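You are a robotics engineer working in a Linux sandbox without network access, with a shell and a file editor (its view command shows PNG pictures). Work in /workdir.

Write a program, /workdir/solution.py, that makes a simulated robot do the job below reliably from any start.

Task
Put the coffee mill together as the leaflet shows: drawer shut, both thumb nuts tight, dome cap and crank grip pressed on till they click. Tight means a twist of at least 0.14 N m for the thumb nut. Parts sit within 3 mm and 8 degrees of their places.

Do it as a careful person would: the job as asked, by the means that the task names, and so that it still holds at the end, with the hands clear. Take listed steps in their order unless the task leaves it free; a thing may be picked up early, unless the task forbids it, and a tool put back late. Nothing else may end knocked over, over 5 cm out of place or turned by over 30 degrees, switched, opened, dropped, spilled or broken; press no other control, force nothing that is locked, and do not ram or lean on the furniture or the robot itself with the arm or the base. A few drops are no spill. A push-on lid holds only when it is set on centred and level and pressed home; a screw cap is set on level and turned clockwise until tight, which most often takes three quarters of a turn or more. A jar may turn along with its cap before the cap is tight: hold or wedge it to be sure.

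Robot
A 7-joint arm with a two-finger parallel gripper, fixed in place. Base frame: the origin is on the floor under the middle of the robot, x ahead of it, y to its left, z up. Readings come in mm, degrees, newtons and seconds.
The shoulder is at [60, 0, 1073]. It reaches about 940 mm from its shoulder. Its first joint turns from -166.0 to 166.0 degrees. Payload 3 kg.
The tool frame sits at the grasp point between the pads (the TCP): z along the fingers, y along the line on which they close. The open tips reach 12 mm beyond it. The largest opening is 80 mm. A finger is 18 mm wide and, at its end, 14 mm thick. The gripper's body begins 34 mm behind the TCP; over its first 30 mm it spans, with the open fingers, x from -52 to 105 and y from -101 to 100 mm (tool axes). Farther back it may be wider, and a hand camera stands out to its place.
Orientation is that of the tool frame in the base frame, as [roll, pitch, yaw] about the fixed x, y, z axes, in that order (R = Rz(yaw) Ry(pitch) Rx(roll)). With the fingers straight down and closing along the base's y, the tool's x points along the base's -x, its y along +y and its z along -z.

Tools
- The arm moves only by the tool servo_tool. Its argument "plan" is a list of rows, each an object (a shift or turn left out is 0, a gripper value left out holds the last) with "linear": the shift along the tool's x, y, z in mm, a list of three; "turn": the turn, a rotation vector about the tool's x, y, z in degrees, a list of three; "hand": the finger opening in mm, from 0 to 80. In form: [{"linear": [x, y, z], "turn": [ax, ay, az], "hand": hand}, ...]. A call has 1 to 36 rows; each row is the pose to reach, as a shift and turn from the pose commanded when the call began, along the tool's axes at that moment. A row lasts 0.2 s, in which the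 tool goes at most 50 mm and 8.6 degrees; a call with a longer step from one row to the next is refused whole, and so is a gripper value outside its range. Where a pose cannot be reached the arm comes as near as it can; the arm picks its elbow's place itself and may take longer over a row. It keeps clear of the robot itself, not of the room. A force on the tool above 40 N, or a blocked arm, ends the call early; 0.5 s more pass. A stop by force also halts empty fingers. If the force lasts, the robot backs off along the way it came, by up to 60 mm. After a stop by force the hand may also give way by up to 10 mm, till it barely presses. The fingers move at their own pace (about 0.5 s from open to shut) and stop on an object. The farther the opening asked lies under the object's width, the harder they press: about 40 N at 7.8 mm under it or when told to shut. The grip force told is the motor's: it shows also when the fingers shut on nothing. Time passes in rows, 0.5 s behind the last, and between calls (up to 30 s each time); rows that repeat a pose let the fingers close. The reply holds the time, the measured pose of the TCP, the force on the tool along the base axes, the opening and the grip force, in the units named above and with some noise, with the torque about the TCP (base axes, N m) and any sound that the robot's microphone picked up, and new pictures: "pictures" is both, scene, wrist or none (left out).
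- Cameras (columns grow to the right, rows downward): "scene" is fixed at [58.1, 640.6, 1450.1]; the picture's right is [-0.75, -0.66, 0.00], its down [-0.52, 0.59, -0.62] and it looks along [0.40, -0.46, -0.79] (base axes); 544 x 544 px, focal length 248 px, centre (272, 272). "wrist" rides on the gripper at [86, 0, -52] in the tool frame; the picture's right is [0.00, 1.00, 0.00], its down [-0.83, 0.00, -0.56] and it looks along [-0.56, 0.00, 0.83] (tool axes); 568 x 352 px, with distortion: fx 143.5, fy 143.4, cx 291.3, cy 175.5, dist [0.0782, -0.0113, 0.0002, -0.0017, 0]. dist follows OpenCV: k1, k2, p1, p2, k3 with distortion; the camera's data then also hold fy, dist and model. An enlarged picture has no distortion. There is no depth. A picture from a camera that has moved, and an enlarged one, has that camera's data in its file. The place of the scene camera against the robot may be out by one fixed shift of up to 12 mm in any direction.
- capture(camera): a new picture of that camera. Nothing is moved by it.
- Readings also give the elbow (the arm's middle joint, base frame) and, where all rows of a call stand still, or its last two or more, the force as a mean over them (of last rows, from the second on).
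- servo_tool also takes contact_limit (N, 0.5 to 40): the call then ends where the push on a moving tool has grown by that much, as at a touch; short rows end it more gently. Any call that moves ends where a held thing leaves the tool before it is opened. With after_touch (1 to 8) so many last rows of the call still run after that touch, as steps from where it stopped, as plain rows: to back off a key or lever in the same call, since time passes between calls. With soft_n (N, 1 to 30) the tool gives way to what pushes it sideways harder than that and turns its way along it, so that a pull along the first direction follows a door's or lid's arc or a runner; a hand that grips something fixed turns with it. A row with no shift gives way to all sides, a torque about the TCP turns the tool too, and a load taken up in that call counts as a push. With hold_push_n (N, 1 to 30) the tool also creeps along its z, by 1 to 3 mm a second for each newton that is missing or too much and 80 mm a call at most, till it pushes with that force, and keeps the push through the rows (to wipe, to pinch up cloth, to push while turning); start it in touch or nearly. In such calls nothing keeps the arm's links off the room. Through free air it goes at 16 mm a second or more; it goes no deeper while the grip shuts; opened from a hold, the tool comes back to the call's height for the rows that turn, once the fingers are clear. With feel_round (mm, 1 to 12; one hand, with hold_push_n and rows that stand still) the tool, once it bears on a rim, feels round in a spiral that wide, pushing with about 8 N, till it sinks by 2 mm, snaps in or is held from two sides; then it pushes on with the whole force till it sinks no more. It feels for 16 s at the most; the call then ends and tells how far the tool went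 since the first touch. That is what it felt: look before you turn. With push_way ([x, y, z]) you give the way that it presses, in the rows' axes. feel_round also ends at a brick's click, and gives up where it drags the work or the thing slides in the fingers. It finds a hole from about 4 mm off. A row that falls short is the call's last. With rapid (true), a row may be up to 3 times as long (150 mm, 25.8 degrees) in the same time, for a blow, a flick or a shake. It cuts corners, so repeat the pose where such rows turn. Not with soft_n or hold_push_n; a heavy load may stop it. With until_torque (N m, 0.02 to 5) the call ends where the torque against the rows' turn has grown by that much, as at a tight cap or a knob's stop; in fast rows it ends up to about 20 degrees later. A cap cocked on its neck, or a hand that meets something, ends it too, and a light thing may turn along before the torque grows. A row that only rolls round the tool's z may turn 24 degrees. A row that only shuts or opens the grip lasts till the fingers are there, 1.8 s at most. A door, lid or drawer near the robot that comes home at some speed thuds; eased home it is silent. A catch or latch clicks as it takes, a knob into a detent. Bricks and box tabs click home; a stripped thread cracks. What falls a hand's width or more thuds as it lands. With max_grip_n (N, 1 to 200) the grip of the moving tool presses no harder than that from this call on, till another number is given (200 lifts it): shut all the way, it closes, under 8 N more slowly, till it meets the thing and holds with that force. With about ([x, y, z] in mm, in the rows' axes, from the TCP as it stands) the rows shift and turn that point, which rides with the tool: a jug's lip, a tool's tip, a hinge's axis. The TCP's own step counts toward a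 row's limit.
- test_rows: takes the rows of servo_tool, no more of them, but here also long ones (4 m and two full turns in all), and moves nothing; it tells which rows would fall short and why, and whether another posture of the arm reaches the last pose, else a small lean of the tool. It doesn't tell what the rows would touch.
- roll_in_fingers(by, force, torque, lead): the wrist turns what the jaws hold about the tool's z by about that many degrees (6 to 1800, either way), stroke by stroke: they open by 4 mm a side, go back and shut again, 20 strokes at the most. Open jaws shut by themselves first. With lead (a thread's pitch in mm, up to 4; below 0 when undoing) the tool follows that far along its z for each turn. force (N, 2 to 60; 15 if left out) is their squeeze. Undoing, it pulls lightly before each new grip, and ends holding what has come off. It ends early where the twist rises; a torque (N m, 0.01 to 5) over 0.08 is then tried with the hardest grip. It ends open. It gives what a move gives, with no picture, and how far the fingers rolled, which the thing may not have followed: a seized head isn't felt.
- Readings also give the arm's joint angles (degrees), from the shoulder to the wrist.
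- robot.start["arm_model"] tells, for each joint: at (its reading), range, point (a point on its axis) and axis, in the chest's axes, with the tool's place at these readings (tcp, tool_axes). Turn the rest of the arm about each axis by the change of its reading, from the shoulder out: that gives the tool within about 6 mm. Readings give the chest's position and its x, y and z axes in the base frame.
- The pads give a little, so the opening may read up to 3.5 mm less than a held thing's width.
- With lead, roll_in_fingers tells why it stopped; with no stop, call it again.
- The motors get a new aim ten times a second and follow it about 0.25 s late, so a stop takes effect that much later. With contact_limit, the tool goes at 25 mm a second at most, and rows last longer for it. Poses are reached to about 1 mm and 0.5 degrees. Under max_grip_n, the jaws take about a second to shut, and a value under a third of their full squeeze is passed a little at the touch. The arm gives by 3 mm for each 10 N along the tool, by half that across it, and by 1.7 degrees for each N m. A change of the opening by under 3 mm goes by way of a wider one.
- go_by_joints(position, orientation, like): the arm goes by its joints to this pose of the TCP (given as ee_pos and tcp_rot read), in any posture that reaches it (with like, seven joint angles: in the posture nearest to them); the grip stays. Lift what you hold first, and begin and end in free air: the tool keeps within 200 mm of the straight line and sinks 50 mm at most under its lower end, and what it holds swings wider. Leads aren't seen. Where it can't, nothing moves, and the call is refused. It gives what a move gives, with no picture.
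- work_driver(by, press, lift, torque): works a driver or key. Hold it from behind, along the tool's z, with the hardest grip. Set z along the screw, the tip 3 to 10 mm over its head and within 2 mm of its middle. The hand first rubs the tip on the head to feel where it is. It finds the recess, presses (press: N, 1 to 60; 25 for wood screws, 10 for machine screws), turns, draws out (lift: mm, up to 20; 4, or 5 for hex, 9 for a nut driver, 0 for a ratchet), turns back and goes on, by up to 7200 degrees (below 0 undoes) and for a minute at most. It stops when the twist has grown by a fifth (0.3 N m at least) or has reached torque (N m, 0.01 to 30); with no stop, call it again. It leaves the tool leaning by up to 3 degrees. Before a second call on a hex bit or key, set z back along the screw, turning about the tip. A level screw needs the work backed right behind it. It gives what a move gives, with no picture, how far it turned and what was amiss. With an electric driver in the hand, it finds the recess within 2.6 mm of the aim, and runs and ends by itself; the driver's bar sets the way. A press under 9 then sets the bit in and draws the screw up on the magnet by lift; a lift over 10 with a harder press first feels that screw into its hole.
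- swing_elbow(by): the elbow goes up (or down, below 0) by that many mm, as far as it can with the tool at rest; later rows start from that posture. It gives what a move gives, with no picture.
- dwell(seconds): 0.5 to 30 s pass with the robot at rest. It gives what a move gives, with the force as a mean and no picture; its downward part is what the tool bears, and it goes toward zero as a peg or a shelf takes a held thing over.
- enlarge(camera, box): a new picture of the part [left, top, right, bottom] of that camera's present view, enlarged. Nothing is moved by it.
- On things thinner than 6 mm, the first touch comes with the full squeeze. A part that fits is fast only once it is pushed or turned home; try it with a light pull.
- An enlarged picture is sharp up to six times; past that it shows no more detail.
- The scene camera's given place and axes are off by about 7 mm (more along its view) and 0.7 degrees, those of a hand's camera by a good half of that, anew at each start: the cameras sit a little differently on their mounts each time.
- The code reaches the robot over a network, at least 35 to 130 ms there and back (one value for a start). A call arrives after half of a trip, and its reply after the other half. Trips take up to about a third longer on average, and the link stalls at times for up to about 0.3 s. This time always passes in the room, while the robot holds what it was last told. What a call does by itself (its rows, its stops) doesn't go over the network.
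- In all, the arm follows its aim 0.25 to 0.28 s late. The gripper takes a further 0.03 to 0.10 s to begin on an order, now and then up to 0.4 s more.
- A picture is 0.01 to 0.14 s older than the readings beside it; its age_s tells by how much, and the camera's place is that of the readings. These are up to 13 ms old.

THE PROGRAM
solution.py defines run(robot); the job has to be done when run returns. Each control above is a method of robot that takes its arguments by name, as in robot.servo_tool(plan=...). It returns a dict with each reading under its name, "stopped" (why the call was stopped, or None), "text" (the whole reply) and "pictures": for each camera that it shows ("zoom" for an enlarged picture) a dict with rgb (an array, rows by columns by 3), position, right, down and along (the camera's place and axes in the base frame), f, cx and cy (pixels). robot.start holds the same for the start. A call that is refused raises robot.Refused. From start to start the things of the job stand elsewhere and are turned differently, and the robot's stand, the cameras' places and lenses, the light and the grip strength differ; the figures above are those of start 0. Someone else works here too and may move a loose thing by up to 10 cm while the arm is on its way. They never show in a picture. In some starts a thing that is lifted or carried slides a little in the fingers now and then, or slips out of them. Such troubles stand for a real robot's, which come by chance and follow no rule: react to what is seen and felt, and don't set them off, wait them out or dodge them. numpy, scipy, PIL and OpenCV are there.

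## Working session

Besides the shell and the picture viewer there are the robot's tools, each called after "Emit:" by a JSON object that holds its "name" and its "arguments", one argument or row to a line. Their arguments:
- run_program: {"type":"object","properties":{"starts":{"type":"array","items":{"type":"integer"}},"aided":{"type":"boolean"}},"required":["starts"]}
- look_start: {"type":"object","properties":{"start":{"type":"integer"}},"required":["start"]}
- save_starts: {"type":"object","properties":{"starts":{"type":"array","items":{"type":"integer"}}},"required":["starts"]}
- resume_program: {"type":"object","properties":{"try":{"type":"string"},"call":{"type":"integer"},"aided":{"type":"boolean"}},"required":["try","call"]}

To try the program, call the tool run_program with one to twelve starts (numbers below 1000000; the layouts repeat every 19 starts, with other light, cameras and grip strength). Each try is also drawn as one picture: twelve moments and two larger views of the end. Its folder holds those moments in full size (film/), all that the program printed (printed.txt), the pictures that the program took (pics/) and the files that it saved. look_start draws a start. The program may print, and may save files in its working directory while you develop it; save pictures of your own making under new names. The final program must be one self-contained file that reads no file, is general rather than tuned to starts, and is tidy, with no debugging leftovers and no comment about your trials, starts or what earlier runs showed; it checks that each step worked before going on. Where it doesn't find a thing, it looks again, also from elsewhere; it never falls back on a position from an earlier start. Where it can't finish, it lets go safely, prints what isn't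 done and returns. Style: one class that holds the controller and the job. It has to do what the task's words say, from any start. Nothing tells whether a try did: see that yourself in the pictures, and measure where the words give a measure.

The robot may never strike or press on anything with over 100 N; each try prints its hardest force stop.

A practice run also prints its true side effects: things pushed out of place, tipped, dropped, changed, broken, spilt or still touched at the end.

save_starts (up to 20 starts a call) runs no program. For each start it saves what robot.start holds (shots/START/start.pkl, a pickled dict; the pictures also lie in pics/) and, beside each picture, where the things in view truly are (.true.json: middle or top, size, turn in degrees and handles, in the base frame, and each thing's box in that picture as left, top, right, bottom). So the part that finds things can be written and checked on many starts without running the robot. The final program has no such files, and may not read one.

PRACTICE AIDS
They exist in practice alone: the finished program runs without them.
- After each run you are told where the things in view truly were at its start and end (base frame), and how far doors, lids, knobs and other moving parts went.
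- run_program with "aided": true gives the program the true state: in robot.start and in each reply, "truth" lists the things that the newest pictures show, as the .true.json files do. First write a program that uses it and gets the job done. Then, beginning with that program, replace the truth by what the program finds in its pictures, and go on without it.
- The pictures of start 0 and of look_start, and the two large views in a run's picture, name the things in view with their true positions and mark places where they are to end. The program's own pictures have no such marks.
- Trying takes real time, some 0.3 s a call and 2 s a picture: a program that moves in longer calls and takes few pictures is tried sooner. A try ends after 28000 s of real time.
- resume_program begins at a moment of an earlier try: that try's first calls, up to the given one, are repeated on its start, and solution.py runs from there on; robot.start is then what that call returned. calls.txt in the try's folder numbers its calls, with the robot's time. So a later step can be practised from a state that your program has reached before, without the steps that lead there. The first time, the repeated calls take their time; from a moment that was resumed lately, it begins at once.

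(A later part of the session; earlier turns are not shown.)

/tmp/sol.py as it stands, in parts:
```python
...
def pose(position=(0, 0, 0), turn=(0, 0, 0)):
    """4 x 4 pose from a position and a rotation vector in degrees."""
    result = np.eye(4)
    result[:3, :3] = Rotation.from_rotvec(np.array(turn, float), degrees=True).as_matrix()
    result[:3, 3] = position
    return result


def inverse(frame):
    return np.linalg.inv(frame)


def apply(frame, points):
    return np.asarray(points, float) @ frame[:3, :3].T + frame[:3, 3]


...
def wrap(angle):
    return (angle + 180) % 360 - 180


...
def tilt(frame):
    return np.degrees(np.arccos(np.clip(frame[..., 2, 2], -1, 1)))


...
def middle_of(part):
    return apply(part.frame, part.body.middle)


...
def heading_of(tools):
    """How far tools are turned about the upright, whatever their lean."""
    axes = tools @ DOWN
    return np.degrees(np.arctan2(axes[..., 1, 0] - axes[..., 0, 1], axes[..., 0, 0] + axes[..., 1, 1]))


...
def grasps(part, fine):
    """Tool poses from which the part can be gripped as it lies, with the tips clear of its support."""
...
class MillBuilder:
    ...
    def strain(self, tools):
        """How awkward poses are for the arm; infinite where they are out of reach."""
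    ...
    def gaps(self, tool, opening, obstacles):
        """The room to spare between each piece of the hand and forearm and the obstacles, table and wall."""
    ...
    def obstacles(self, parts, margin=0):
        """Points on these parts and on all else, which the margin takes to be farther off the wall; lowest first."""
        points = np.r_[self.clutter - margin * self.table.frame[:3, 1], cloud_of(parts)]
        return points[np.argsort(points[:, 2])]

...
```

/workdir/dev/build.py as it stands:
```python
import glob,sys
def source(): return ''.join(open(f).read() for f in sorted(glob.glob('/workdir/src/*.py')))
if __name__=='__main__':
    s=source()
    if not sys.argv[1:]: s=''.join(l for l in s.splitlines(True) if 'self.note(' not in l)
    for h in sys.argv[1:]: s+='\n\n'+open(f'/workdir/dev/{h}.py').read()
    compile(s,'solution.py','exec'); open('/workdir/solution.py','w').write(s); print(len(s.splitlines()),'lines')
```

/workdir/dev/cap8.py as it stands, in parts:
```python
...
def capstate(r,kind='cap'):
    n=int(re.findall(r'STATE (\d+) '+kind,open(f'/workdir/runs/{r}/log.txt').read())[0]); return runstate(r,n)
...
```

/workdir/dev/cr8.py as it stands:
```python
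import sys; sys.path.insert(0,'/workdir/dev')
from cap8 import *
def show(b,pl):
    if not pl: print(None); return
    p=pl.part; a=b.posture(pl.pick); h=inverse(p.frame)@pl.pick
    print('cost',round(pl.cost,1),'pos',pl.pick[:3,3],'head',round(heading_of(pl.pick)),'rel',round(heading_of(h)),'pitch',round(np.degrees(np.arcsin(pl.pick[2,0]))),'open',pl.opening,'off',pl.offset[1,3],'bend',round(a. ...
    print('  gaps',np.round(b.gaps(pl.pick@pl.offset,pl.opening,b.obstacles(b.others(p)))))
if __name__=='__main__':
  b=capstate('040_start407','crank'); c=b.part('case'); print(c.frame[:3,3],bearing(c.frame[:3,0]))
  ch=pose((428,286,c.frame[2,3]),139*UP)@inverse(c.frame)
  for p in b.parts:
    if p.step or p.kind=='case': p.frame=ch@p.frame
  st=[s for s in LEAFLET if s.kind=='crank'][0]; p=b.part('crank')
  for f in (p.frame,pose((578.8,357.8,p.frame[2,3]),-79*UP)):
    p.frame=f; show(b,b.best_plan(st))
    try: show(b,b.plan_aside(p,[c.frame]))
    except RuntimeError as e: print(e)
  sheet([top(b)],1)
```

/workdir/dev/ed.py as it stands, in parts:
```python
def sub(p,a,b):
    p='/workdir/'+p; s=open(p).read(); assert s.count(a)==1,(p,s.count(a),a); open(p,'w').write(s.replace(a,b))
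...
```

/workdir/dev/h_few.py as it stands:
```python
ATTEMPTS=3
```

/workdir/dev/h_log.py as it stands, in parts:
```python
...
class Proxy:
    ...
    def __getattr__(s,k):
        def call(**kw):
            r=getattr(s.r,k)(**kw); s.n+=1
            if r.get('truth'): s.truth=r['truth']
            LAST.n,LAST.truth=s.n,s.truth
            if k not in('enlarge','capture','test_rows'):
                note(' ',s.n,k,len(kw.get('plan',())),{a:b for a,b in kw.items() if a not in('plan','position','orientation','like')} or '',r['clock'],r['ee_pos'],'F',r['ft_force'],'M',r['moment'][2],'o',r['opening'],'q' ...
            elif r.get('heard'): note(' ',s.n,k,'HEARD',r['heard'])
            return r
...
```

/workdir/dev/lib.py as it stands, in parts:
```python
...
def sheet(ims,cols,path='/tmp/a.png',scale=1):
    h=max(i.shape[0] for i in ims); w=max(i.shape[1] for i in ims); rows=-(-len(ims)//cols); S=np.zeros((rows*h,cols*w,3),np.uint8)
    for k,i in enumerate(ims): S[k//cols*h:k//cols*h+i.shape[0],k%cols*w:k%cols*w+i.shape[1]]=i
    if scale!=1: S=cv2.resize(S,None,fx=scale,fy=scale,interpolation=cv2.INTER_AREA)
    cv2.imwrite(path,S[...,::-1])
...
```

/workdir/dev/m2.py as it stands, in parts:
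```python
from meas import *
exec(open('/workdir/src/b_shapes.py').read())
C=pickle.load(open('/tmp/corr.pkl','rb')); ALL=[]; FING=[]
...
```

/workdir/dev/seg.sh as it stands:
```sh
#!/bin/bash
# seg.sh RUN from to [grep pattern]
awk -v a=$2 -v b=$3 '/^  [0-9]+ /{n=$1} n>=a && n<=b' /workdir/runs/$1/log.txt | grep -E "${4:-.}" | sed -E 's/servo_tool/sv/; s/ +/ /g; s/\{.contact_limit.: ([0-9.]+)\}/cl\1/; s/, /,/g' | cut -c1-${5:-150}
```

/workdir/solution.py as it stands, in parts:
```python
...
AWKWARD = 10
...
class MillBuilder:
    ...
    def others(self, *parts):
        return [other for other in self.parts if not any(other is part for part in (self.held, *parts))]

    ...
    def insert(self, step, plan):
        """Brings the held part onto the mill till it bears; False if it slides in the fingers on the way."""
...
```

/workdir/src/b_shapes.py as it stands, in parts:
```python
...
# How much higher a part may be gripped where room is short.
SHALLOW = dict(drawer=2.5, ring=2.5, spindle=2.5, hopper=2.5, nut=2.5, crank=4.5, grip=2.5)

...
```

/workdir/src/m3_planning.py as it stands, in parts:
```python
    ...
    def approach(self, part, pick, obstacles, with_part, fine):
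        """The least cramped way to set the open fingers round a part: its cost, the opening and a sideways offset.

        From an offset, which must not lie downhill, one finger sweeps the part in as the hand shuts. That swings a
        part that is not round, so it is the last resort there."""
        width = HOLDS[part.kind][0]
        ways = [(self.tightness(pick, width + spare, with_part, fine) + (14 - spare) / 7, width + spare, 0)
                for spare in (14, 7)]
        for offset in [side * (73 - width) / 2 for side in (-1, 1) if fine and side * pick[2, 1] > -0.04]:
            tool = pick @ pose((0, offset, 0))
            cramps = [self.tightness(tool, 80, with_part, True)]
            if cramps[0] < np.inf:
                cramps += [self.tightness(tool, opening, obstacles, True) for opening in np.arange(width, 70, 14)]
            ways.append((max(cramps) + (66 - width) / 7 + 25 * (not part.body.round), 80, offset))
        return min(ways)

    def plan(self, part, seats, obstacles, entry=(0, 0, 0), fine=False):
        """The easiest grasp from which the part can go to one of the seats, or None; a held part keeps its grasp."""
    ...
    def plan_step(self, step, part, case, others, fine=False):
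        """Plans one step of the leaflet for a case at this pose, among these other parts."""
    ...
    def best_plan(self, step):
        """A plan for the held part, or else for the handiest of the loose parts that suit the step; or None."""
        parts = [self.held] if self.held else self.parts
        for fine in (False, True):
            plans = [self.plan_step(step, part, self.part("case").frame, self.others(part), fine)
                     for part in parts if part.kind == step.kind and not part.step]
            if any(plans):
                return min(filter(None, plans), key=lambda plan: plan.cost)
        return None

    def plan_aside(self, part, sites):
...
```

View /tmp/a.png

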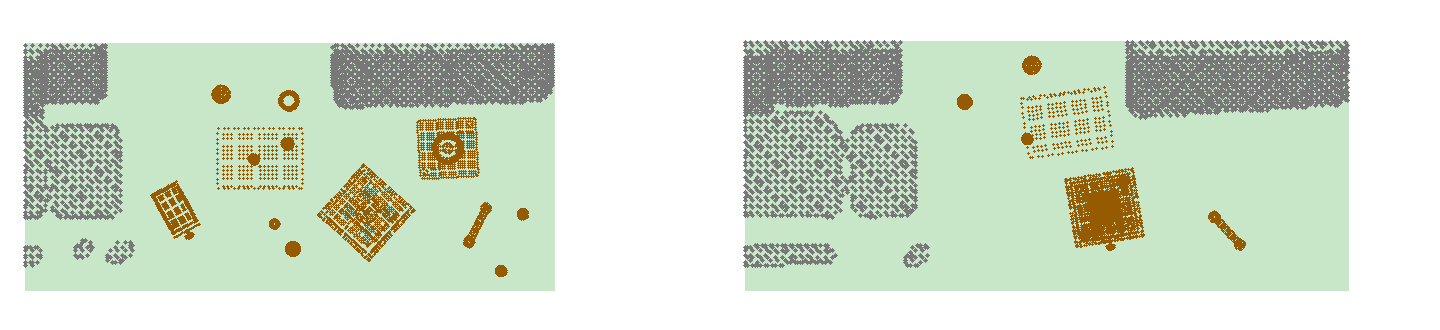

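```bash
cd /workdir && export OMP_NUM_THREADS=1 OPENBLAS_NUM_THREADS=1 && python3 - <<'E'
import sys; sys.path.insert(0,'dev')
from ed import *
sub('src/m3_planning.py','''That swings a
        part that is not round, so it is the last resort there."""''','''That swings a
        part that is not round, so it costs more there."""''')
sub('src/m3_planning.py','''25 * (not part.body.round)''','''abs(offset) * (not part.body.round)''')
sub('src/m3_planning.py','''        parts = [self.held] if self.held else self.parts
        for fine in (False, True):
            plans = [self.plan_step(step, part, self.part("case").frame, self.others(part), fine)
                     for part in parts if part.kind == step.kind and not part.step]
            if any(plans):
                return min(filter(None, plans), key=lambda plan: plan.cost)
        return None
''','''        parts, plans = [self.held] if self.held else self.parts, []
        for fine in (False, True):
            plans += filter(None, [self.plan_step(step, part, self.part("case").frame, self.others(part), fine)
                                   for part in parts if part.kind == step.kind and not part.step])
            if any(plan.cost < 3 * AWKWARD for plan in plans):
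                break
        return min(plans, key=lambda plan: plan.cost, default=None)
''')
sub('src/b_shapes.py','''nut=2.5, crank=4.5, grip=2.5)''','''nut=2.5, sleeve=1, wheel=1.2, crank=4.5, grip=2.5)''')
E
python3 dev/build.py; python3 dev/tidy.py; (timeout 100 python3 dev/dry.py 11 3 > /tmp/d1.txt 2>&1 &  timeout 100 python3 dev/dry.py 6:1 6:2 > /tmp/d2.txt 2>&1; wait); cat /tmp/d1.txt /tmp/d2.txt; cp solution.py dev/solution_044.py
```

```text
1945 lines
unused def __init__
unused globals {'_'}
undefined set()
unused attrs set()
classes ['MillBuilder']
11 18s site [417. 300.] 3 3 dra 20S rin 3 spi 2 hop 12 nut 2 nut 5 sle 5 whe 2 cra 3 cap 1 gri 4
3 24s aside-nut 1 site [652. 390.] -30 3 dra 4 rin 7 spi 3 hop 19(b-1,85) nut 3 nut 2 sle 15 whe 1 cra 2 cap 2 gri 2
6:1 34s site [657. 292.] -86 3 dra 4 rin 1 spi 4 hop 14 nut 1 nut 15(b-2,20) sle 5 wheF 13 cra 5 cap 2 gri 6
6:2 35s site [657. 291.] -86 3 dra 4 rin 1 spi 4 hop 13 nut 2 nut 15(b-2,20) sle 5 wheF 12 cra 5 cap 2 gri 6
```

```bash
cd /workdir && sed -i "s/'HEARD '+str(r\['heard'\]) if r.get('heard') else '')/'HEARD '+str(r['heard']) if r.get('heard') else '','LEANT' if 'leant' in r['text'] else '')/" dev/h_log.py && grep -c LEANT dev/h_log.py && echo "ATTEMPTS=5" > dev/h_few.py && python3 dev/build.py h_log h_a h_few
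```

```text
1
2021 lines
```

Emit:
{"name": "run_program", "arguments": {
  "starts": [616,635,592,595,581,582,583,584,585,586,587,588]
}}

```text
start 616: the program ran to its end; ended at 1543 s after 1196 calls; force stops 0; side effects: none; picture: runs/044_start616/film.png
truly, at the start (base frame, mm): coffee mill case middle [446.0, 292.0, 787.0], turned 129.0 degrees; burr ring middle [340.0, 665.0, 750.0], turned -85.0 degrees; mill spindle middle [478.0, 552.0, 807.0], turned -44.0 degrees; bean hopper middle [632.0, 180.0, 769.0], turned -22.0 degrees; spindle sleeve middle [237.0, 502.0, 746.0], turned -74.0 degrees; setting wheel middle [140.0, 594.0, 744.0], turned 68.0 degrees; mill crank middle [583.0, 344.0, 750.0], turned -53.0 degrees; mill drawer middle [275.0, 385.0, 758.0], turned 49.0 degrees; thumb nut middle [501.0, 136.0, 749.0], turned -126.0 degrees; thumb nut middle [408.0, 153.0, 749.0], turned 93.0 degrees; dome cap middle [497.0, 592.0, 748.0], turned 160.0 degrees; crank grip middle [308.0, 459.0, 759.0], turned -122.0 degrees; parts block middle [418.0, 569.0, 747.0], turned -44.0 degrees; leaflet middle [712.0, 394.0, 888.0], turned -45.0 degrees
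truly, at the end (base frame, mm): coffee mill case middle [385.0, 315.0, 787.0], turned -83.0 degrees; burr ring middle [385.0, 315.0, 818.0], turned -91.0 degrees; mill spindle middle [386.0, 314.0, 861.0], turned -50.0 degrees; bean hopper middle [386.0, 314.0, 849.0], turned 97.0 degrees; setting wheel middle [386.0, 314.0, 895.0], turned 30.0 degrees; mill crank middle [390.0, 276.0, 907.0], turned -84.0 degrees; mill drawer middle [358.0, 311.0, 774.0], turned -83.0 degrees; thumb nut middle [437.0, 275.0, 833.0], turned -164.0 degrees; thumb nut middle [334.0, 355.0, 833.0], turned 109.0 degrees; dome cap middle [387.0, 313.0, 924.0], turned 173.0 degrees; crank grip middle [394.0, 238.0, 920.0], turned -145.0 degrees; parts block middle [417.0, 569.0, 747.0], turned -44.0 degrees; leaflet middle [712.0, 394.0, 888.0], turned -45.0 degrees
truly, parts that move: light switch rocker turns from -7 (shut) to 7 (open) degrees: 7 at the start, 7 to 7 on the way, 7 at the end
Fitting the dome cap: the fingers missed the dome cap.
The coffee mill is put together.

start 635: the program ran to its end; ended at 1841 s after 1415 calls; force stops 0; side effects: none; picture: runs/044_start635/film.png
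truly, at the start (base frame, mm): coffee mill case middle [446.0, 292.0, 787.0], turned 129.0 degrees; burr ring middle [340.0, 665.0, 750.0], turned -85.0 degrees; mill spindle middle [478.0, 552.0, 807.0], turned -44.0 degrees; bean hopper middle [632.0, 180.0, 769.0], turned -22.0 degrees; spindle sleeve middle [237.0, 502.0, 746.0], turned -74.0 degrees; setting wheel middle [140.0, 594.0, 744.0], turned 68.0 degrees; mill crank middle [583.0, 344.0, 750.0], turned -53.0 degrees; mill drawer middle [275.0, 385.0, 758.0], turned 49.0 degrees; thumb nut middle [501.0, 136.0, 749.0], turned -126.0 degrees; thumb nut middle [408.0, 153.0, 749.0], turned 93.0 degrees; dome cap middle [497.0, 592.0, 748.0], turned 160.0 degrees; crank grip middle [308.0, 459.0, 759.0], turned -122.0 degrees
truly, at the end (base frame, mm): coffee mill case middle [385.0, 312.0, 787.0], turned -81.0 degrees; burr ring middle [385.0, 312.0, 818.0], turned -85.0 degrees; mill spindle middle [386.0, 312.0, 861.0], turned -50.0 degrees; bean hopper middle [386.0, 311.0, 849.0], turned -82.0 degrees; setting wheel middle [386.0, 311.0, 895.0], turned 31.0 degrees; mill crank middle [392.0, 274.0, 907.0], turned -81.0 degrees; mill drawer middle [358.0, 308.0, 774.0], turned -82.0 degrees; thumb nut middle [437.0, 273.0, 833.0], turned -125.0 degrees; thumb nut middle [333.0, 350.0, 833.0], turned 93.0 degrees; dome cap middle [387.0, 311.0, 924.0], turned -105.0 degrees; crank grip middle [398.0, 236.0, 920.0], turned 173.0 degrees; parts block middle [418.0, 569.0, 747.0], turned -44.0 degrees; leaflet middle [712.0, 394.0, 888.0], turned -45.0 degrees
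truly, parts that move: light switch rocker turns from -7 (shut) to 7 (open) degrees: 7 at the start, 7 to 7 on the way, 7 at the end
Fitting the hopper: the hopper left the fingers.
Fitting the hopper: the hopper left the fingers.
Fitting the hopper: the hopper left the fingers.
Fitting the crank grip: the crank grip left the fingers.
The coffee mill is put together.

start 592: the program ran to its end; ended at 1382 s after 1035 calls; force stops 0; side effects: none; picture: runs/044_start592/film.png
truly, at the start (base frame, mm): coffee mill case middle [712.0, 430.0, 787.0], turned 110.0 degrees; burr ring middle [543.0, 332.0, 750.0], turned -82.0 degrees; mill spindle middle [616.0, 538.0, 807.0], turned -51.0 degrees; bean hopper middle [839.0, 244.0, 769.0], turned -139.0 degrees; spindle sleeve middle [678.0, 620.0, 746.0], turned 82.0 degrees; setting wheel middle [433.0, 652.0, 744.0], turned -170.0 degrees; mill crank middle [673.0, 250.0, 750.0], turned 27.0 degrees; mill drawer middle [450.0, 398.0, 758.0], turned -82.0 degrees; thumb nut middle [745.0, 207.0, 749.0], turned 55.0 degrees; thumb nut middle [591.0, 369.0, 749.0], turned 131.0 degrees; dome cap middle [563.0, 515.0, 762.0], turned 75.0 degrees; crank grip middle [435.0, 509.0, 759.0], turned -127.0 degrees
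truly, at the end (base frame, mm): coffee mill case middle [653.0, 389.0, 787.0], turned -37.0 degrees; burr ring middle [653.0, 389.0, 818.0], turned -89.0 degrees; mill spindle middle [654.0, 388.0, 861.0], turned -75.0 degrees; bean hopper middle [654.0, 388.0, 849.0], turned 143.0 degrees; setting wheel middle [655.0, 388.0, 895.0], turned 163.0 degrees; mill crank middle [686.0, 366.0, 906.0], turned -34.0 degrees; mill drawer middle [637.0, 367.0, 774.0], turned -37.0 degrees; thumb nut middle [588.0, 379.0, 833.0], turned 57.0 degrees; thumb nut middle [717.0, 398.0, 833.0], turned 104.0 degrees; dome cap middle [655.0, 387.0, 925.0], turned 67.0 degrees; crank grip middle [718.0, 345.0, 919.0], turned -147.0 degrees; parts block middle [558.0, 560.0, 747.0], turned -51.0 degrees; leaflet middle [918.0, 474.0, 888.0], turned -44.0 degrees
truly, parts that move: light switch rocker turns from -7 (shut) to 7 (open) degrees: 7 at the start, 7 to 7 on the way, 7 at the end
Fitting the setting wheel: the setting wheel left the fingers.
The coffee mill is put together.

start 595: the program ran to its end; ended at 1423 s after 1046 calls; force stops 0; side effects: none; picture: runs/044_start595/film.png
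truly, at the start (base frame, mm): coffee mill case middle [657.0, 332.0, 787.0], turned 144.0 degrees; burr ring middle [366.0, 522.0, 750.0], turned -99.0 degrees; mill spindle middle [648.0, 515.0, 807.0], turned -37.0 degrees; bean hopper middle [852.0, 121.0, 769.0], turned 96.0 degrees; spindle sleeve middle [411.0, 411.0, 746.0], turned -164.0 degrees; setting wheel middle [617.0, 655.0, 744.0], turned 100.0 degrees; mill crank middle [659.0, 145.0, 750.0], turned -92.0 degrees; mill drawer middle [460.0, 310.0, 758.0], turned 39.0 degrees; thumb nut middle [577.0, 230.0, 749.0], turned 67.0 degrees; dome cap middle [507.0, 557.0, 762.0], turned 68.0 degrees; crank grip middle [470.0, 698.0, 759.0], turned 42.0 degrees; spoon pot middle [205.0, 552.0, 782.0], turned -45.0 degrees; cup peg middle [244.0, 647.0, 787.0], turned -45.0 degrees; post knob middle [160.0, 611.0, 751.0], turned -45.0 degrees
truly, at the end (base frame, mm): coffee mill case middle [655.0, 282.0, 787.0], turned -88.0 degrees; burr ring middle [654.0, 282.0, 818.0], turned -142.0 degrees; mill spindle middle [655.0, 281.0, 861.0], turned -52.0 degrees; bean hopper middle [655.0, 281.0, 849.0], turned 92.0 degrees; setting wheel middle [656.0, 281.0, 895.0], turned 105.0 degrees; mill crank middle [655.0, 243.0, 907.0], turned -91.0 degrees; mill drawer middle [628.0, 281.0, 774.0], turned -88.0 degrees; thumb nut middle [702.0, 237.0, 833.0], turned -39.0 degrees; thumb nut middle [607.0, 327.0, 833.0], turned 46.0 degrees; dome cap middle [656.0, 281.0, 925.0], turned 41.0 degrees; crank grip middle [655.0, 205.0, 919.0], turned 25.0 degrees; leaflet middle [878.0, 346.0, 888.0], turned -42.0 degrees; parts block middle [586.0, 524.0, 747.0], turned -37.0 degrees
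truly, parts that move: light switch rocker turns from -7 (shut) to 7 (open) degrees: 7 at the start, 7 to 7 on the way, 7 at the end
Fitting the setting wheel: the setting wheel left the fingers.
The coffee mill is put together.

start 581: the program ran to its end; ended at 689 s after 536 calls; force stops 0; side effects: none; picture: runs/044_start581/film.png
truly, at the start (base frame, mm): coffee mill case middle [437.0, 341.0, 787.0], turned -77.0 degrees; burr ring middle [466.0, 568.0, 750.0], turned 100.0 degrees; mill spindle middle [403.0, 509.0, 807.0], turned -45.0 degrees; bean hopper middle [623.0, 276.0, 769.0], turned -42.0 degrees; spindle sleeve middle [271.0, 414.0, 746.0], turned -128.0 degrees; setting wheel middle [379.0, 673.0, 744.0], turned -86.0 degrees; mill crank middle [557.0, 125.0, 750.0], turned 18.0 degrees; mill drawer middle [150.0, 567.0, 758.0], turned -17.0 degrees; thumb nut middle [525.0, 27.0, 749.0], turned -56.0 degrees; thumb nut middle [637.0, 76.0, 749.0], turned -5.0 degrees; dome cap middle [334.0, 535.0, 762.0], turned -59.0 degrees; crank grip middle [262.0, 353.0, 759.0], turned -89.0 degrees; leaflet middle [714.0, 391.0, 888.0], turned -43.0 degrees
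truly, at the end (base frame, mm): coffee mill case middle [417.0, 301.0, 787.0], turned 3.0 degrees; burr ring middle [466.0, 568.0, 750.0], turned 100.0 degrees; mill spindle middle [403.0, 509.0, 807.0], turned -45.0 degrees; bean hopper middle [623.0, 276.0, 769.0], turned -42.0 degrees; spindle sleeve middle [271.0, 414.0, 746.0], turned -128.0 degrees; setting wheel middle [379.0, 673.0, 744.0], turned -86.0 degrees; mill crank middle [557.0, 125.0, 750.0], turned 18.0 degrees; mill drawer middle [418.0, 262.0, 774.0], turned 3.0 degrees; thumb nut middle [525.0, 27.0, 749.0], turned -56.0 degrees; thumb nut middle [637.0, 76.0, 749.0], turned -5.0 degrees; dome cap middle [334.0, 535.0, 762.0], turned -59.0 degrees; crank grip middle [262.0, 353.0, 759.0], turned -89.0 degrees; leaflet middle [714.0, 391.0, 888.0], turned -43.0 degrees; parts block middle [343.0, 527.0, 747.0], turned -45.0 degrees
truly, parts that move: light switch rocker turns from -7 (shut) to 7 (open) degrees: 7 at the start, 7 to 7 on the way, 7 at the end
Fitting the drawer: the drawer does not sit as it should.
Fitting the drawer: the drawer does not sit as it should.
Fitting the drawer: the drawer does not sit as it should.
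Fitting the drawer: the drawer does not sit as it should.
Fitting the drawer: the drawer does not sit as it should.
Stopped: 5 attempts failed. Not done: drawer, burr ring, spindle, hopper, thumb nut, thumb nut, sleeve, setting wheel, crank, dome cap, crank grip.

start 582: the program ran to its end; ended at 1435 s after 1055 calls; force stops 0; side effects: none; picture: runs/044_start582/film.png
truly, at the start (base frame, mm): coffee mill case middle [548.0, 345.0, 787.0], turned 130.0 degrees; burr ring middle [221.0, 370.0, 750.0], turned 81.0 degrees; mill spindle middle [441.0, 472.0, 807.0], turned -57.0 degrees; bean hopper middle [667.0, 225.0, 769.0], turned -123.0 degrees; setting wheel middle [250.0, 640.0, 744.0], turned -115.0 degrees; mill crank middle [559.0, 151.0, 750.0], turned -76.0 degrees; mill drawer middle [403.0, 243.0, 758.0], turned 140.0 degrees; thumb nut middle [357.0, 337.0, 749.0], turned -133.0 degrees; thumb nut middle [580.0, 47.0, 749.0], turned -36.0 degrees; crank grip middle [413.0, 679.0, 759.0], turned 69.0 degrees
truly, at the end (base frame, mm): coffee mill case middle [488.0, 305.0, 787.0], turned -43.0 degrees; burr ring middle [488.0, 305.0, 818.0], turned 43.0 degrees; mill spindle middle [489.0, 304.0, 861.0], turned -71.0 degrees; bean hopper middle [488.0, 304.0, 849.0], turned -43.0 degrees; setting wheel middle [490.0, 304.0, 895.0], turned -161.0 degrees; mill crank middle [517.0, 278.0, 906.0], turned -44.0 degrees; mill drawer middle [470.0, 285.0, 774.0], turned -43.0 degrees; thumb nut middle [423.0, 302.0, 833.0], turned -161.0 degrees; thumb nut middle [553.0, 308.0, 833.0], turned -33.0 degrees; dome cap middle [490.0, 304.0, 925.0], turned -90.0 degrees; crank grip middle [545.0, 251.0, 918.0],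 turned 21.0 degrees; leaflet middle [702.0, 402.0, 888.0], turned -44.0 degrees; parts block middle [386.0, 502.0, 747.0], turned -57.0 degrees; light switch rocker middle [838.0, 343.0, 1193.0], turned to 7.0 degrees (shut -7.0, open 7.0)
truly, parts that move: light switch rocker turns from -7 (shut) to 7 (open) degrees: 7 at the start, 7 to 7 on the way, 7 at the end
Fitting the burr ring: the burr ring is not where it was.
The coffee mill is put together.

start 583: the program ran to its end; ended at 1505 s after 1131 calls; force stops 0; side effects: none; picture: runs/044_start583/film.png
truly, at the start (base frame, mm): coffee mill case middle [479.0, 488.0, 787.0], turned 141.0 degrees; burr ring middle [263.0, 737.0, 750.0], turned -64.0 degrees; mill spindle middle [399.0, 584.0, 807.0], turned -50.0 degrees; bean hopper middle [676.0, 289.0, 769.0], turned 168.0 degrees; spindle sleeve middle [422.0, 699.0, 746.0], turned -41.0 degrees; setting wheel middle [347.0, 779.0, 744.0], turned 166.0 degrees; mill crank middle [515.0, 244.0, 750.0], turned -66.0 degrees; mill drawer middle [279.0, 430.0, 758.0], turned 153.0 degrees; thumb nut middle [488.0, 335.0, 749.0], turned 86.0 degrees; thumb nut middle [451.0, 365.0, 749.0], turned -129.0 degrees; dome cap middle [155.0, 617.0, 748.0], turned -4.0 degrees; crank grip middle [177.0, 546.0, 759.0], turned -103.0 degrees
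truly, at the end (base frame, mm): coffee mill case middle [323.0, 408.0, 787.0], turned 137.0 degrees; burr ring middle [323.0, 408.0, 818.0], turned -62.0 degrees; mill spindle middle [322.0, 408.0, 861.0], turned -67.0 degrees; bean hopper middle [322.0, 408.0, 849.0], turned -43.0 degrees; setting wheel middle [321.0, 409.0, 895.0], turned -148.0 degrees; mill crank middle [294.0, 435.0, 906.0], turned 135.0 degrees; mill drawer middle [341.0, 428.0, 774.0], turned 137.0 degrees; thumb nut middle [258.0, 405.0, 833.0], turned 81.0 degrees; thumb nut middle [388.0, 410.0, 833.0], turned -134.0 degrees; dome cap middle [321.0, 408.0, 925.0], turned -35.0 degrees; crank grip middle [267.0, 462.0, 919.0], turned -115.0 degrees; parts block middle [340.0, 607.0, 747.0], turned -50.0 degrees; leaflet middle [712.0, 472.0, 888.0], turned -45.0 degrees
truly, parts that move: light switch rocker turns from -7 (shut) to 7 (open) degrees: 7 at the start, 7 to 7 on the way, 7 at the end
Fitting the thumb nut: the thumb nut left the fingers.
Fitting the crank: the crank left the fingers.
The coffee mill is put together.

start 584: the program ran to its end; ended at 1287 s after 984 calls; force stops 0; side effects: none; picture: runs/044_start584/film.png
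truly, at the start (base frame, mm): coffee mill case middle [588.0, 247.0, 787.0], turned 177.0 degrees; burr ring middle [420.0, 525.0, 759.0], turned -170.0 degrees; mill spindle middle [580.0, 474.0, 807.0], turned -45.0 degrees; bean hopper middle [800.0, 147.0, 769.0], turned 127.0 degrees; spindle sleeve middle [330.0, 584.0, 746.0], turned 126.0 degrees; setting wheel middle [654.0, 566.0, 744.0], turned -138.0 degrees; mill crank middle [783.0, 313.0, 750.0], turned 173.0 degrees; mill drawer middle [455.0, 359.0, 758.0], turned -160.0 degrees; thumb nut middle [431.0, 273.0, 749.0], turned 139.0 degrees; dome cap middle [671.0, 431.0, 748.0], turned 87.0 degrees; crank grip middle [619.0, 414.0, 759.0], turned -77.0 degrees; spoon pot middle [205.0, 552.0, 782.0], turned -45.0 degrees; parts block middle [520.0, 491.0, 747.0], turned -45.0 degrees; cup peg middle [244.0, 647.0, 787.0], turned -45.0 degrees; cup peg middle [286.0, 689.0, 787.0], turned -45.0 degrees; post knob middle [160.0, 611.0, 751.0], turned -45.0 degrees
truly, at the end (base frame, mm): coffee mill case middle [548.0, 247.0, 787.0], turned 138.0 degrees; burr ring middle [548.0, 247.0, 818.0], turned 152.0 degrees; mill spindle middle [547.0, 246.0, 861.0], turned -60.0 degrees; bean hopper middle [548.0, 246.0, 849.0], turned 138.0 degrees; setting wheel middle [547.0, 247.0, 895.0], turned -74.0 degrees; mill crank middle [519.0, 271.0, 907.0], turned 139.0 degrees; mill drawer middle [565.0, 267.0, 774.0], turned 138.0 degrees; thumb nut middle [613.0, 250.0, 833.0], turned 46.0 degrees; thumb nut middle [483.0, 244.0, 833.0], turned -123.0 degrees; dome cap middle [547.0, 247.0, 925.0], turned 73.0 degrees; crank grip middle [490.0, 296.0, 920.0], turned -73.0 degrees; leaflet middle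 [892.0, 363.0, 888.0], turned -45.0 degrees; parts block middle [520.0, 492.0, 747.0], turned -45.0 degrees; light switch rocker middle [1015.0, 308.0, 1193.0], turned to 7.0 degrees (shut -7.0, open 7.0)
truly, parts that move: light switch rocker turns from -7 (shut) to 7 (open) degrees: 7 at the start, 7 to 7 on the way, 7 at the end
Fitting the drawer: the drawer is not where it was.
The coffee mill is put together.

start 585: the program ran to its end; ended at 1375 s after 1032 calls; force stops 0; side effects: none; picture: runs/044_start585/film.png
truly, at the start (base frame, mm): coffee mill case middle [529.0, 263.0, 787.0], turned 56.0 degrees; burr ring middle [578.0, 386.0, 750.0], turned -159.0 degrees; mill spindle middle [473.0, 487.0, 807.0], turned -58.0 degrees; bean hopper middle [687.0, 59.0, 769.0], turned -36.0 degrees; spindle sleeve middle [500.0, 533.0, 746.0], turned -24.0 degrees; setting wheel middle [332.0, 435.0, 744.0], turned 28.0 degrees; mill crank middle [381.0, 214.0, 750.0], turned -92.0 degrees; mill drawer middle [312.0, 319.0, 758.0], turned -39.0 degrees; thumb nut middle [568.0, 98.0, 749.0], turned -122.0 degrees; thumb nut middle [572.0, 4.0, 749.0], turned -138.0 degrees; dome cap middle [354.0, 536.0, 762.0], turned -45.0 degrees; crank grip middle [212.0, 370.0, 759.0], turned -46.0 degrees
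truly, at the end (base frame, mm): coffee mill case middle [529.0, 216.0, 787.0], turned 110.0 degrees; burr ring middle [529.0, 216.0, 818.0], turned -168.0 degrees; mill spindle middle [529.0, 217.0, 861.0], turned -78.0 degrees; bean hopper middle [528.0, 217.0, 849.0], turned -70.0 degrees; setting wheel middle [529.0, 218.0, 895.0], turned -7.0 degrees; mill crank middle [517.0, 254.0, 907.0], turned 107.0 degrees; mill drawer middle [554.0, 225.0, 774.0], turned 110.0 degrees; thumb nut middle [470.0, 243.0, 833.0], turned -124.0 degrees; thumb nut middle [588.0, 188.0, 833.0], turned -140.0 degrees; dome cap middle [529.0, 218.0, 925.0], turned -95.0 degrees; crank grip middle [506.0, 291.0, 919.0], turned -87.0 degrees; leaflet middle [776.0, 336.0, 888.0], turned -46.0 degrees; light switch rocker middle [909.0, 273.0, 1193.0], turned to 7.0 degrees (shut -7.0, open 7.0); parts block middle [418.0, 519.0, 747.0], turned -58.0 degrees
truly, parts that move: light switch rocker turns from -7 (shut) to 7 (open) degrees: 7 at the start, 7 to 7 on the way, 7 at the end
Fitting the drawer: the drawer left the fingers.
The coffee mill is put together.

start 586: the program ran to its end; ended at 494 s after 418 calls; force stops 0; side effects: none; picture: runs/044_start586/film.png
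truly, at the start (base frame, mm): coffee mill case middle [662.0, 283.0, 787.0], turned -63.0 degrees; burr ring middle [611.0, 509.0, 750.0], turned -107.0 degrees; mill spindle middle [540.0, 455.0, 807.0], turned -41.0 degrees; bean hopper middle [781.0, 154.0, 769.0], turned 121.0 degrees; spindle sleeve middle [342.0, 327.0, 746.0], turned 56.0 degrees; setting wheel middle [474.0, 436.0, 758.0], turned -175.0 degrees; mill crank middle [683.0, 32.0, 750.0], turned -144.0 degrees; mill drawer middle [282.0, 427.0, 758.0], turned -93.0 degrees; thumb nut middle [464.0, 169.0, 749.0], turned -179.0 degrees; thumb nut middle [565.0, 165.0, 749.0], turned -60.0 degrees; dome cap middle [598.0, 426.0, 748.0], turned -48.0 degrees; crank grip middle [538.0, 616.0, 759.0], turned 44.0 degrees
truly, at the end (base frame, mm): coffee mill case middle [583.0, 282.0, 787.0], turned -73.0 degrees; burr ring middle [634.0, 526.0, 759.0], turned -52.0 degrees; mill spindle middle [540.0, 455.0, 807.0], turned -41.0 degrees; bean hopper middle [781.0, 154.0, 769.0], turned 121.0 degrees; spindle sleeve middle [342.0, 327.0, 746.0], turned 56.0 degrees; setting wheel middle [474.0, 436.0, 758.0], turned -175.0 degrees; mill crank middle [683.0, 32.0, 750.0], turned -144.0 degrees; mill drawer middle [557.0, 275.0, 774.0], turned -73.0 degrees; thumb nut middle [464.0, 169.0, 749.0], turned -179.0 degrees; thumb nut middle [565.0, 165.0, 749.0], turned -60.0 degrees; dome cap middle [598.0, 426.0, 748.0], turned -48.0 degrees; crank grip middle [538.0, 616.0, 759.0], turned 44.0 degrees; parts block middle [479.0, 468.0, 747.0], turned -41.0 degrees; leaflet middle [846.0, 341.0, 888.0], turned -45.0 degrees; spoon pot middle [170.0, 516.0, 782.0], turned -45.0 degrees
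truly, parts that move: light switch rocker turns from -7 (shut) to 7 (open) degrees: 7 at the start, 7 to 7 on the way, 7 at the end
Fitting the burr ring: the burr ring left the fingers.
Fitting the burr ring: the hand cannot get at the burr ring.
Fitting the burr ring: the hand cannot get at the burr ring.
Fitting the burr ring: the hand cannot get at the burr ring.
Fitting the burr ring: the hand cannot get at the burr ring.
Stopped: 5 attempts failed. Not done: burr ring, spindle, hopper, thumb nut, thumb nut, sleeve, setting wheel, crank, dome cap, crank grip.

start 587: the program ran to its end; ended at 1319 s after 966 calls; force stops 0; side effects: none; picture: runs/044_start587/film.png
truly, at the start (base frame, mm): coffee mill case middle [633.0, 376.0, 787.0], turned 41.0 degrees; burr ring middle [388.0, 312.0, 750.0], turned -116.0 degrees; mill spindle middle [553.0, 608.0, 807.0], turned -27.0 degrees; bean hopper middle [753.0, 251.0, 769.0], turned 137.0 degrees; spindle sleeve middle [486.0, 333.0, 746.0], turned -86.0 degrees; setting wheel middle [532.0, 447.0, 744.0], turned -180.0 degrees; mill crank middle [672.0, 114.0, 750.0], turned 54.0 degrees; mill drawer middle [360.0, 395.0, 758.0], turned -45.0 degrees; thumb nut middle [572.0, 252.0, 749.0], turned 169.0 degrees; thumb nut middle [452.0, 291.0, 749.0], turned 106.0 degrees; dome cap middle [428.0, 360.0, 748.0], turned -122.0 degrees; crank grip middle [292.0, 497.0, 759.0], turned -164.0 degrees
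truly, at the end (base frame, mm): coffee mill case middle [594.0, 294.0, 787.0], turned 129.0 degrees; burr ring middle [594.0, 294.0, 818.0], turned -138.0 degrees; mill spindle middle [594.0, 295.0, 861.0], turned -49.0 degrees; bean hopper middle [594.0, 296.0, 849.0], turned -51.0 degrees; setting wheel middle [594.0, 296.0, 895.0], turned 161.0 degrees; mill crank middle [569.0, 325.0, 907.0], turned 130.0 degrees; mill drawer middle [615.0, 311.0, 774.0], turned 128.0 degrees; thumb nut middle [529.0, 302.0, 833.0], turned 139.0 degrees; thumb nut middle [658.0, 287.0, 833.0], turned 39.0 degrees; dome cap middle [593.0, 296.0, 925.0], turned -144.0 degrees; crank grip middle [544.0, 354.0, 919.0], turned 175.0 degrees; leaflet middle [800.0, 441.0, 888.0], turned -45.0 degrees; parts block middle [491.0, 606.0, 747.0], turned -27.0 degrees
The coffee mill is put together.

start 588: the program ran to its end; ended at 1249 s after 932 calls; force stops 0; side effects: none; picture: runs/044_start588/film.png
truly, at the start (base frame, mm): coffee mill case middle [498.0, 408.0, 787.0], turned 32.0 degrees; burr ring middle [467.0, 617.0, 750.0], turned -60.0 degrees; mill spindle middle [449.0, 539.0, 807.0], turned -45.0 degrees; bean hopper middle [683.0, 227.0, 769.0], turned 49.0 degrees; spindle sleeve middle [258.0, 512.0, 746.0], turned 58.0 degrees; setting wheel middle [294.0, 659.0, 744.0], turned 115.0 degrees; mill crank middle [516.0, 210.0, 750.0], turned -2.0 degrees; mill drawer middle [319.0, 313.0, 758.0], turned -135.0 degrees; thumb nut middle [448.0, 248.0, 749.0], turned 39.0 degrees; thumb nut middle [348.0, 420.0, 749.0], turned -26.0 degrees; dome cap middle [281.0, 478.0, 748.0], turned 33.0 degrees; crank grip middle [221.0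, 472.0, 759.0], turned -77.0 degrees
truly, at the end (base frame, mm): coffee mill case middle [538.0, 366.0, 787.0], turned -79.0 degrees; burr ring middle [538.0, 366.0, 818.0], turned -78.0 degrees; mill spindle middle [538.0, 365.0, 861.0], turned -64.0 degrees; bean hopper middle [538.0, 366.0, 849.0], turned 102.0 degrees; setting wheel middle [538.0, 365.0, 895.0], turned 79.0 degrees; mill crank middle [543.0, 327.0, 907.0], turned -82.0 degrees; mill drawer middle [511.0, 360.0, 774.0], turned -79.0 degrees; thumb nut middle [483.0, 402.0, 833.0], turned 42.0 degrees; thumb nut middle [592.0, 330.0, 833.0], turned -69.0 degrees; dome cap middle [537.0, 365.0, 925.0], turned 0.0 degrees; crank grip middle [548.0, 289.0, 919.0], turned -113.0 degrees; leaflet middle [732.0, 443.0, 888.0], turned -48.0 degrees; parts block middle [388.0, 557.0, 747.0], turned -45.0 degrees; light switch rocker middle [874.0, 379.0, 1193.0], turned to 7.0 degrees (shut -7.0, open 7.0)
truly, parts that move: light switch rocker turns from -7 (shut) to 7 (open) degrees: 7 at the start, 7 to 7 on the way, 7 at the end
The coffee mill is put together.
```

```bash
cd /workdir && cp dev/solution_044.py solution.py; grep -l LEANT runs/044*/log.txt; sh dev/seg.sh 044_start581 88 124 . 135 | head -52; grep -E "^(shut|inspect)" runs/044_start581/log.txt | head -12; grep -h "^shut" runs/044*/log.txt | tr '\n' ' '
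```

```text
 89 sv 2 110.20 [148.7,535.6,775.7] F [0.0,0.2,0.1] M 0.00 o 58.00 q 59 32 19 126 -24 25 21 
 90 sv 2 111.20 [148.5,535.8,776.8] F [-0.6,-0.3,0.0] M -0.02 o 58.00 q 59 32 19 126 -24 25 20 
 91 sv 3 112.50 [148.5,535.8,776.7] F [0.4,-0.1,0.2] M 0.00 o 56.10 q 59 32 19 126 -24 25 20 
 92 sv 7 114.50 [147.3,536.2,802.2] F [0.4,-1.2,-0.3] M -0.01 o 56.00 q 58 29 21 127 -22 28 19 
hyp 0.10 0.35 [ 3.86 0.16 14.82] [ 0.13 11.76 -0.49]
 hold 93 drawer 0.35 [ 7.48 0.02 14.43] [ 0.34 11.77 -0. ]
 94 sv 5 117.80 [149.0,534.5,906.1] F [0.5,0.4,-0.5] M 0.03 o 55.40 q 52 15 29 128 -11 39 11 
 95 sv 18 121.90 [424.2,140.6,907.3] F [0.1,0.0,-0.4] M 0.00 o 55.40 q 27 -10 -8 159 21 29 -92 
 96 sv 4 123.30 [423.8,140.2,830.5] F [0.0,0.4,-1.3] M 0.00 o 55.40 q 30 5 -7 157 42 18 -109 
 track 97 case 1 True 0.58 [ 0.36 1.25 -0.04] [-0. -0. 0.15]
hyp 0.05 0.34 [10.75 0.1 13.1 ] [-0.47 20.12 0.36]
 hold 98 drawer 0.34 [16.5 0.19 10.79] [-0.56 20.12 0.07]
 99 sv 2 125.40 [423.4,141.4,834.4] F [0.2,-0.6,0.0] M 0.02 o 55.40 q 30 4 -7 157 40 18 -108 
 100 sv 4 126.80 [424.2,137.3,835.4] F [0.1,-1.4,0.2] M 0.02 o 55.40 q 22 6 -7 154 70 34 -142 
 track 101 case 1 True 0.45 [ 0.34 -1.98 0.12] [ 0. 0. -0.92]
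hyp 0.56 0.68 [ 0.66 -0.64 -0.89] [ 0.25 -0.81 0.63]
 hold 102 drawer 0.68 [ 0.46 -0.04 -0.75] [-0.04 -0.83 0.02]
 103 sv 2 128.70 [421.9,136.6,835.5] F [0.5,0.3,-1.1] M 0.01 o 55.40 q 22 5 -6 155 72 32 -142 
 track 104 case 1 True 0.52 [0.09 3.51 0.18] [-0. -0. 0.56]
hyp 0.66 0.66 [-0.11 -0.03 0.03] [-0.07 -0.03 0.08]
 hold 105 drawer 0.66 [-0.01 -0.08 0. ] [ 0.07 -0.02 0.03]
 106 sv 12 cl8 132.60 [422.9,144.3,806.5] F [-0.9,1.3,-0.5] M -0.03 o 55.40 q 22 11 -5 152 78 32 -148 
hyp 0.62 0.62 [0. 0.01 0.04] [ 0.01 0. -0.02]
 hold 107 drawer 0.62 [ 0.04 -0.03 0.01] [ 0.07 -0. 0.06]
 108 sv 2 134.20 [422.6,146.0,805.5] F [-0.1,-0.4,0.1] M -0.03 o 55.40 q 23 12 -5 152 79 31 -148 
 109 sv 36 cl3 142.00 [421.0,177.1,805.9] F [0.9,-0.2,-0.8] M -0.04 o 55.40 q 25 12 -2 151 82 30 -147 
 110 sv 36 cl3 149.80 [420.6,208.9,805.5] F [-0.2,-0.7,0.2] M 0.00 o 55.40 q 27 14 0 148 83 28 -144 
 111 sv 11 cl3 152.50 [420.9,217.3,805.3] F [0.1,-0.4,0.1] M 0.01 o 55.40 q 28 14 1 148 84 28 -143 
short drawer -1.81 [0. 0. 0.]
 112 sv 3 153.70 [420.8,217.3,805.3] F [-0.7,-0.4,-0.7] M -0.03 o 64.90 q 28 14 1 148 84 27 -144 
 113 sv 7 155.70 [421.1,217.6,854.9] F [-0.4,-0.4,-0.3] M 0.02 o 64.90 q 28 5 0 152 74 29 -133 
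 114 sv 3 157.10 [421.1,217.6,854.9] F [0.5,-0.2,-0.2] M 0.05 o 27.40 q 28 5 0 152 74 29 -133 
 115 sv 3 158.20 [420.9,218.4,910.5] F [-1.1,-0.4,-1.1] M -0.05 o 27.40 q 27 -6 0 154 61 32 -119 
 116 sv 2 159.20 [422.2,185.1,909.2] F [-0.1,-0.1,-0.3] M 0.01 o 27.40 q 24 -7 -3 156 58 34 -121 
 117 sv 3 160.40 [422.3,185.8,844.4] F [-0.1,-0.2,-0.2] M 0.02 o 27.40 q 25 5 -2 153 74 30 -137 
 118 sv 15 cl4 163.90 [422.1,185.3,805.5] F [0.4,-0.3,0.2] M 0.00 o 27.40 q 25 13 -1 150 82 29 -146 
 119 sv 36 cl3 171.70 [420.2,215.9,806.0] F [0.0,-0.5,0.9] M -0.05 o 27.40 q 30 14 -1 148 85 28 -144 
 120 sv 8 cl3 172.80 [420.4,215.8,805.7] F [0.1,0.7,0.9] M -0.01 o 27.40 q 30 14 -2 148 84 28 -143 row 3: TOUCH; the commanded pose now
 121 sv 8 cl3 174.70 [419.8,219.5,806.4] F [1.0,0.3,0.7] M 0.00 o 27.40 q 30 14 -1 148 85 28 -144 row 6: TOUCH; the commanded pose now 
shut -0.56
 122 sv 4 176.00 [420.7,211.0,805.5] F [-0.3,0.5,0.1] M 0.00 o 27.40 q 29 14 -2 148 84 28 -145 
 123 sv 9 178.40 [421.0,211.4,874.6] F [0.1,1.4,-1.0] M 0.02 o 27.40 q 29 1 -2 153 69 30 -128 
 124 sv 3 180.00 [421.1,211.5,874.6] F [-0.7,0.7,0.2] M 0.01 o 79.70 q 29 1 -2 153 69 30 -128 
shut -0.56
inspect drawer 0.49 [  0.32 -13.32  -0.02] [ 0.    0.   -0.32]
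inspect drawer 0.45 [  0.25 -13.08  -0.02] [ 0.  0. -0.]
inspect drawer 0.49 [  0.23 -12.98  -0.02] [ 0.   -0.   -0.34]
inspect drawer 0.46 [  0.5  -12.97  -0.01] [ 0.   -0.   -0.27]
shut -2.94
inspect drawer 0.49 [  0.24 -12.86  -0.04] [ 0.   -0.   -0.16]
inspect drawer 0.46 [  0.14 -12.68  -0.03] [0.   0.   0.01]
inspect drawer 0.48 [  0.21 -12.66  -0.04] [ 0.  -0.  -0.3]
inspect drawer 0.47 [  0.57 -12.6   -0.02] [ 0.   -0.   -0.17]
shut -3.12
inspect drawer 0.49 [ -0.52 -11.66  -0.01] [ 0.   -0.   -0.07]
shut -0.56 shut -2.94 shut -3.12 shut -3.04 shut -3.25 shut 0.74 shut -1.48 shut 1.11 shut -1.19 shut -0.27 shut -0.66 shut 0.17 shut -1.12 shut -0.37 shut -0.83 shut -0.78 
```

```bash
cd /workdir && export OMP_NUM_THREADS=1 OPENBLAS_NUM_THREADS=1 && grep -E "STATE|TROUBLE|STOCK|examine" runs/044_start586/log.txt | cut -c1-170 | head -9; n=$(grep TROUBLE runs/044_start586/log.txt | head -1 | cut -d' ' -f2); sh dev/seg.sh 044_start586 $((n-5)) $n . 150; cat > /tmp/c.py <<'E'
import sys; sys.path.insert(0,'/workdir/dev')
from cr8 import *
b=capstate('044_start586','stock'); p=b.part('ring'); T=inverse(b.table.frame); c=apply(T,middle_of(p))
print(c,'wall',b.table.high[1]-c[1],'axis',(T@p.frame)[:3,2],tilt(p.frame)); C=apply(T,b.clutter)-c; print('clutter',C[norm(C[:,:2],axis=1).argmin()])
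picks=grasps(p,True); picks=picks[np.isfinite(b.strain(picks))]; print(len(picks))
for name,parts in (('all',b.parts),('no spindle',b.others(b.part('spindle')))):
  ob=b.obstacles(parts,-5); res=[]
  for pk in picks:
    for op,off in ((45,0),(80,17.5),(80,-17.5)):
        g=b.gaps(pk@pose((0,off,0)),op,ob); res.append((g.min(),g.argmin(),round(wrap(heading_of(T@pk))),round(np.degrees(np.arcsin(pk[2,0]))),round(np.degrees(np.arcsin(pk[2,1]))),off))
  print(name,np.array(sorted(res,key=lambda x:-x[0]))[:12:2].round(1).tolist())
sheet([top(b)],1)
E
timeout 200 python3 /tmp/c.py
```

```text
STOCK 64 cas 0.55 hop 0.74 blo 0.76 dra 0.66 cra 0.57 spi 0.54 gri 0.59 whe 0.68 rin 0.62 nut 0.71 nut 0.70 sle 0.51 cap 0.49 
STATE 64 drawer
STATE 121 ring
TROUBLE 133 ring RuntimeError('the burr ring left the fingers') lose_hold < act < follow < move < travel < insert < put_on
STOCK 205 cas 0.58 hop 0.72 blo 0.73 cra 0.55 spi 0.51 gri 0.60 whe 0.66 nut 0.72 nut 0.68 sle 0.56 cap 0.48 rin 0.49/t90 
STATE 205 stock
STATE 205 ring
TROUBLE 205 ring RuntimeError('the hand cannot get at the burr ring') plan_aside < set_aside < put_on
STOCK 272 cas 0.58 hop 0.74 blo 0.70 cra 0.52 spi 0.49 gri 0.63 whe 0.65 nut 0.70 nut 0.70 sle 0.54 cap 0.54 rin 0.56/t90 
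 129 sv 2 183.60 [611.6,509.7,765.4] F [0.7,0.9,-0.2] M 0.02 o 51.40 q 38 58 7 76 -13 41 33 
 130 sv 3 185.00 [611.3,510.0,765.2] F [0.2,-0.8,0.7] M 0.01 o 37.30 q 38 58 7 76 -13 41 33 
 131 sv 7 187.00 [611.4,509.3,790.7] F [0.3,-0.1,-1.0] M -0.03 o 37.30 q 37 55 7 78 -12 42 33 
hyp 0.73 0.74 [ 0.09 -0.01 -0.13] [ 0.04 -0.02 0.03]
 hold 132 ring 0.73 [-0.14 -0.09 -0.06] [ 0.12 0. -0.05]
 133 sv 5 189.80 [611.5,508.4,911.3] F [0.3,-0.1,0.4] M -0.04 o 0.20 q 37 44 9 79 -11 53 32 row 5: the held thing left the tool; the commanded pose is
TROUBLE 133 ring RuntimeError('the burr ring left the fingers') lose_hold < act < follow < move < travel < insert < put_on
[ 75.51 820.35  19.39] wall 74.85045608059318 axis [0.13 0.99 0.  ] 89.88281843362525
clutter [ 69.49  -2.3  -19.39]
658
all [[-3.0, 6.0, 85.0, -11.0, -25.0, 17.5], [-3.0, 6.0, 85.0, -11.0, -25.0, 17.5], [-3.0, 6.0, 86.0, -17.0, -20.0, 17.5], [-3.0, 6.0, 86.0, -17.0, -20.0, 17.5], [-3.7, 9.0, 88.0, -22.0, -25.0, 17.5], [-4.3, 11.0, 85.0, -11.0, -20.0, 17.5]]
no spindle [[1.3, 1.0, -91.0, 40.0, 15.0, 0.0], [-0.0, 1.0, -89.0, 39.0, 20.0, 0.0], [-0.3, 6.0, -91.0, 40.0, 15.0, 0.0], [-1.3, 0.0, -89.0, 39.0, 20.0, 17.5], [-1.5, 0.0, 88.0, -22.0, -25.0, 0.0], [-1.5, 1.0, -88.0, 37.0, 25.0, 17.5]]
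```

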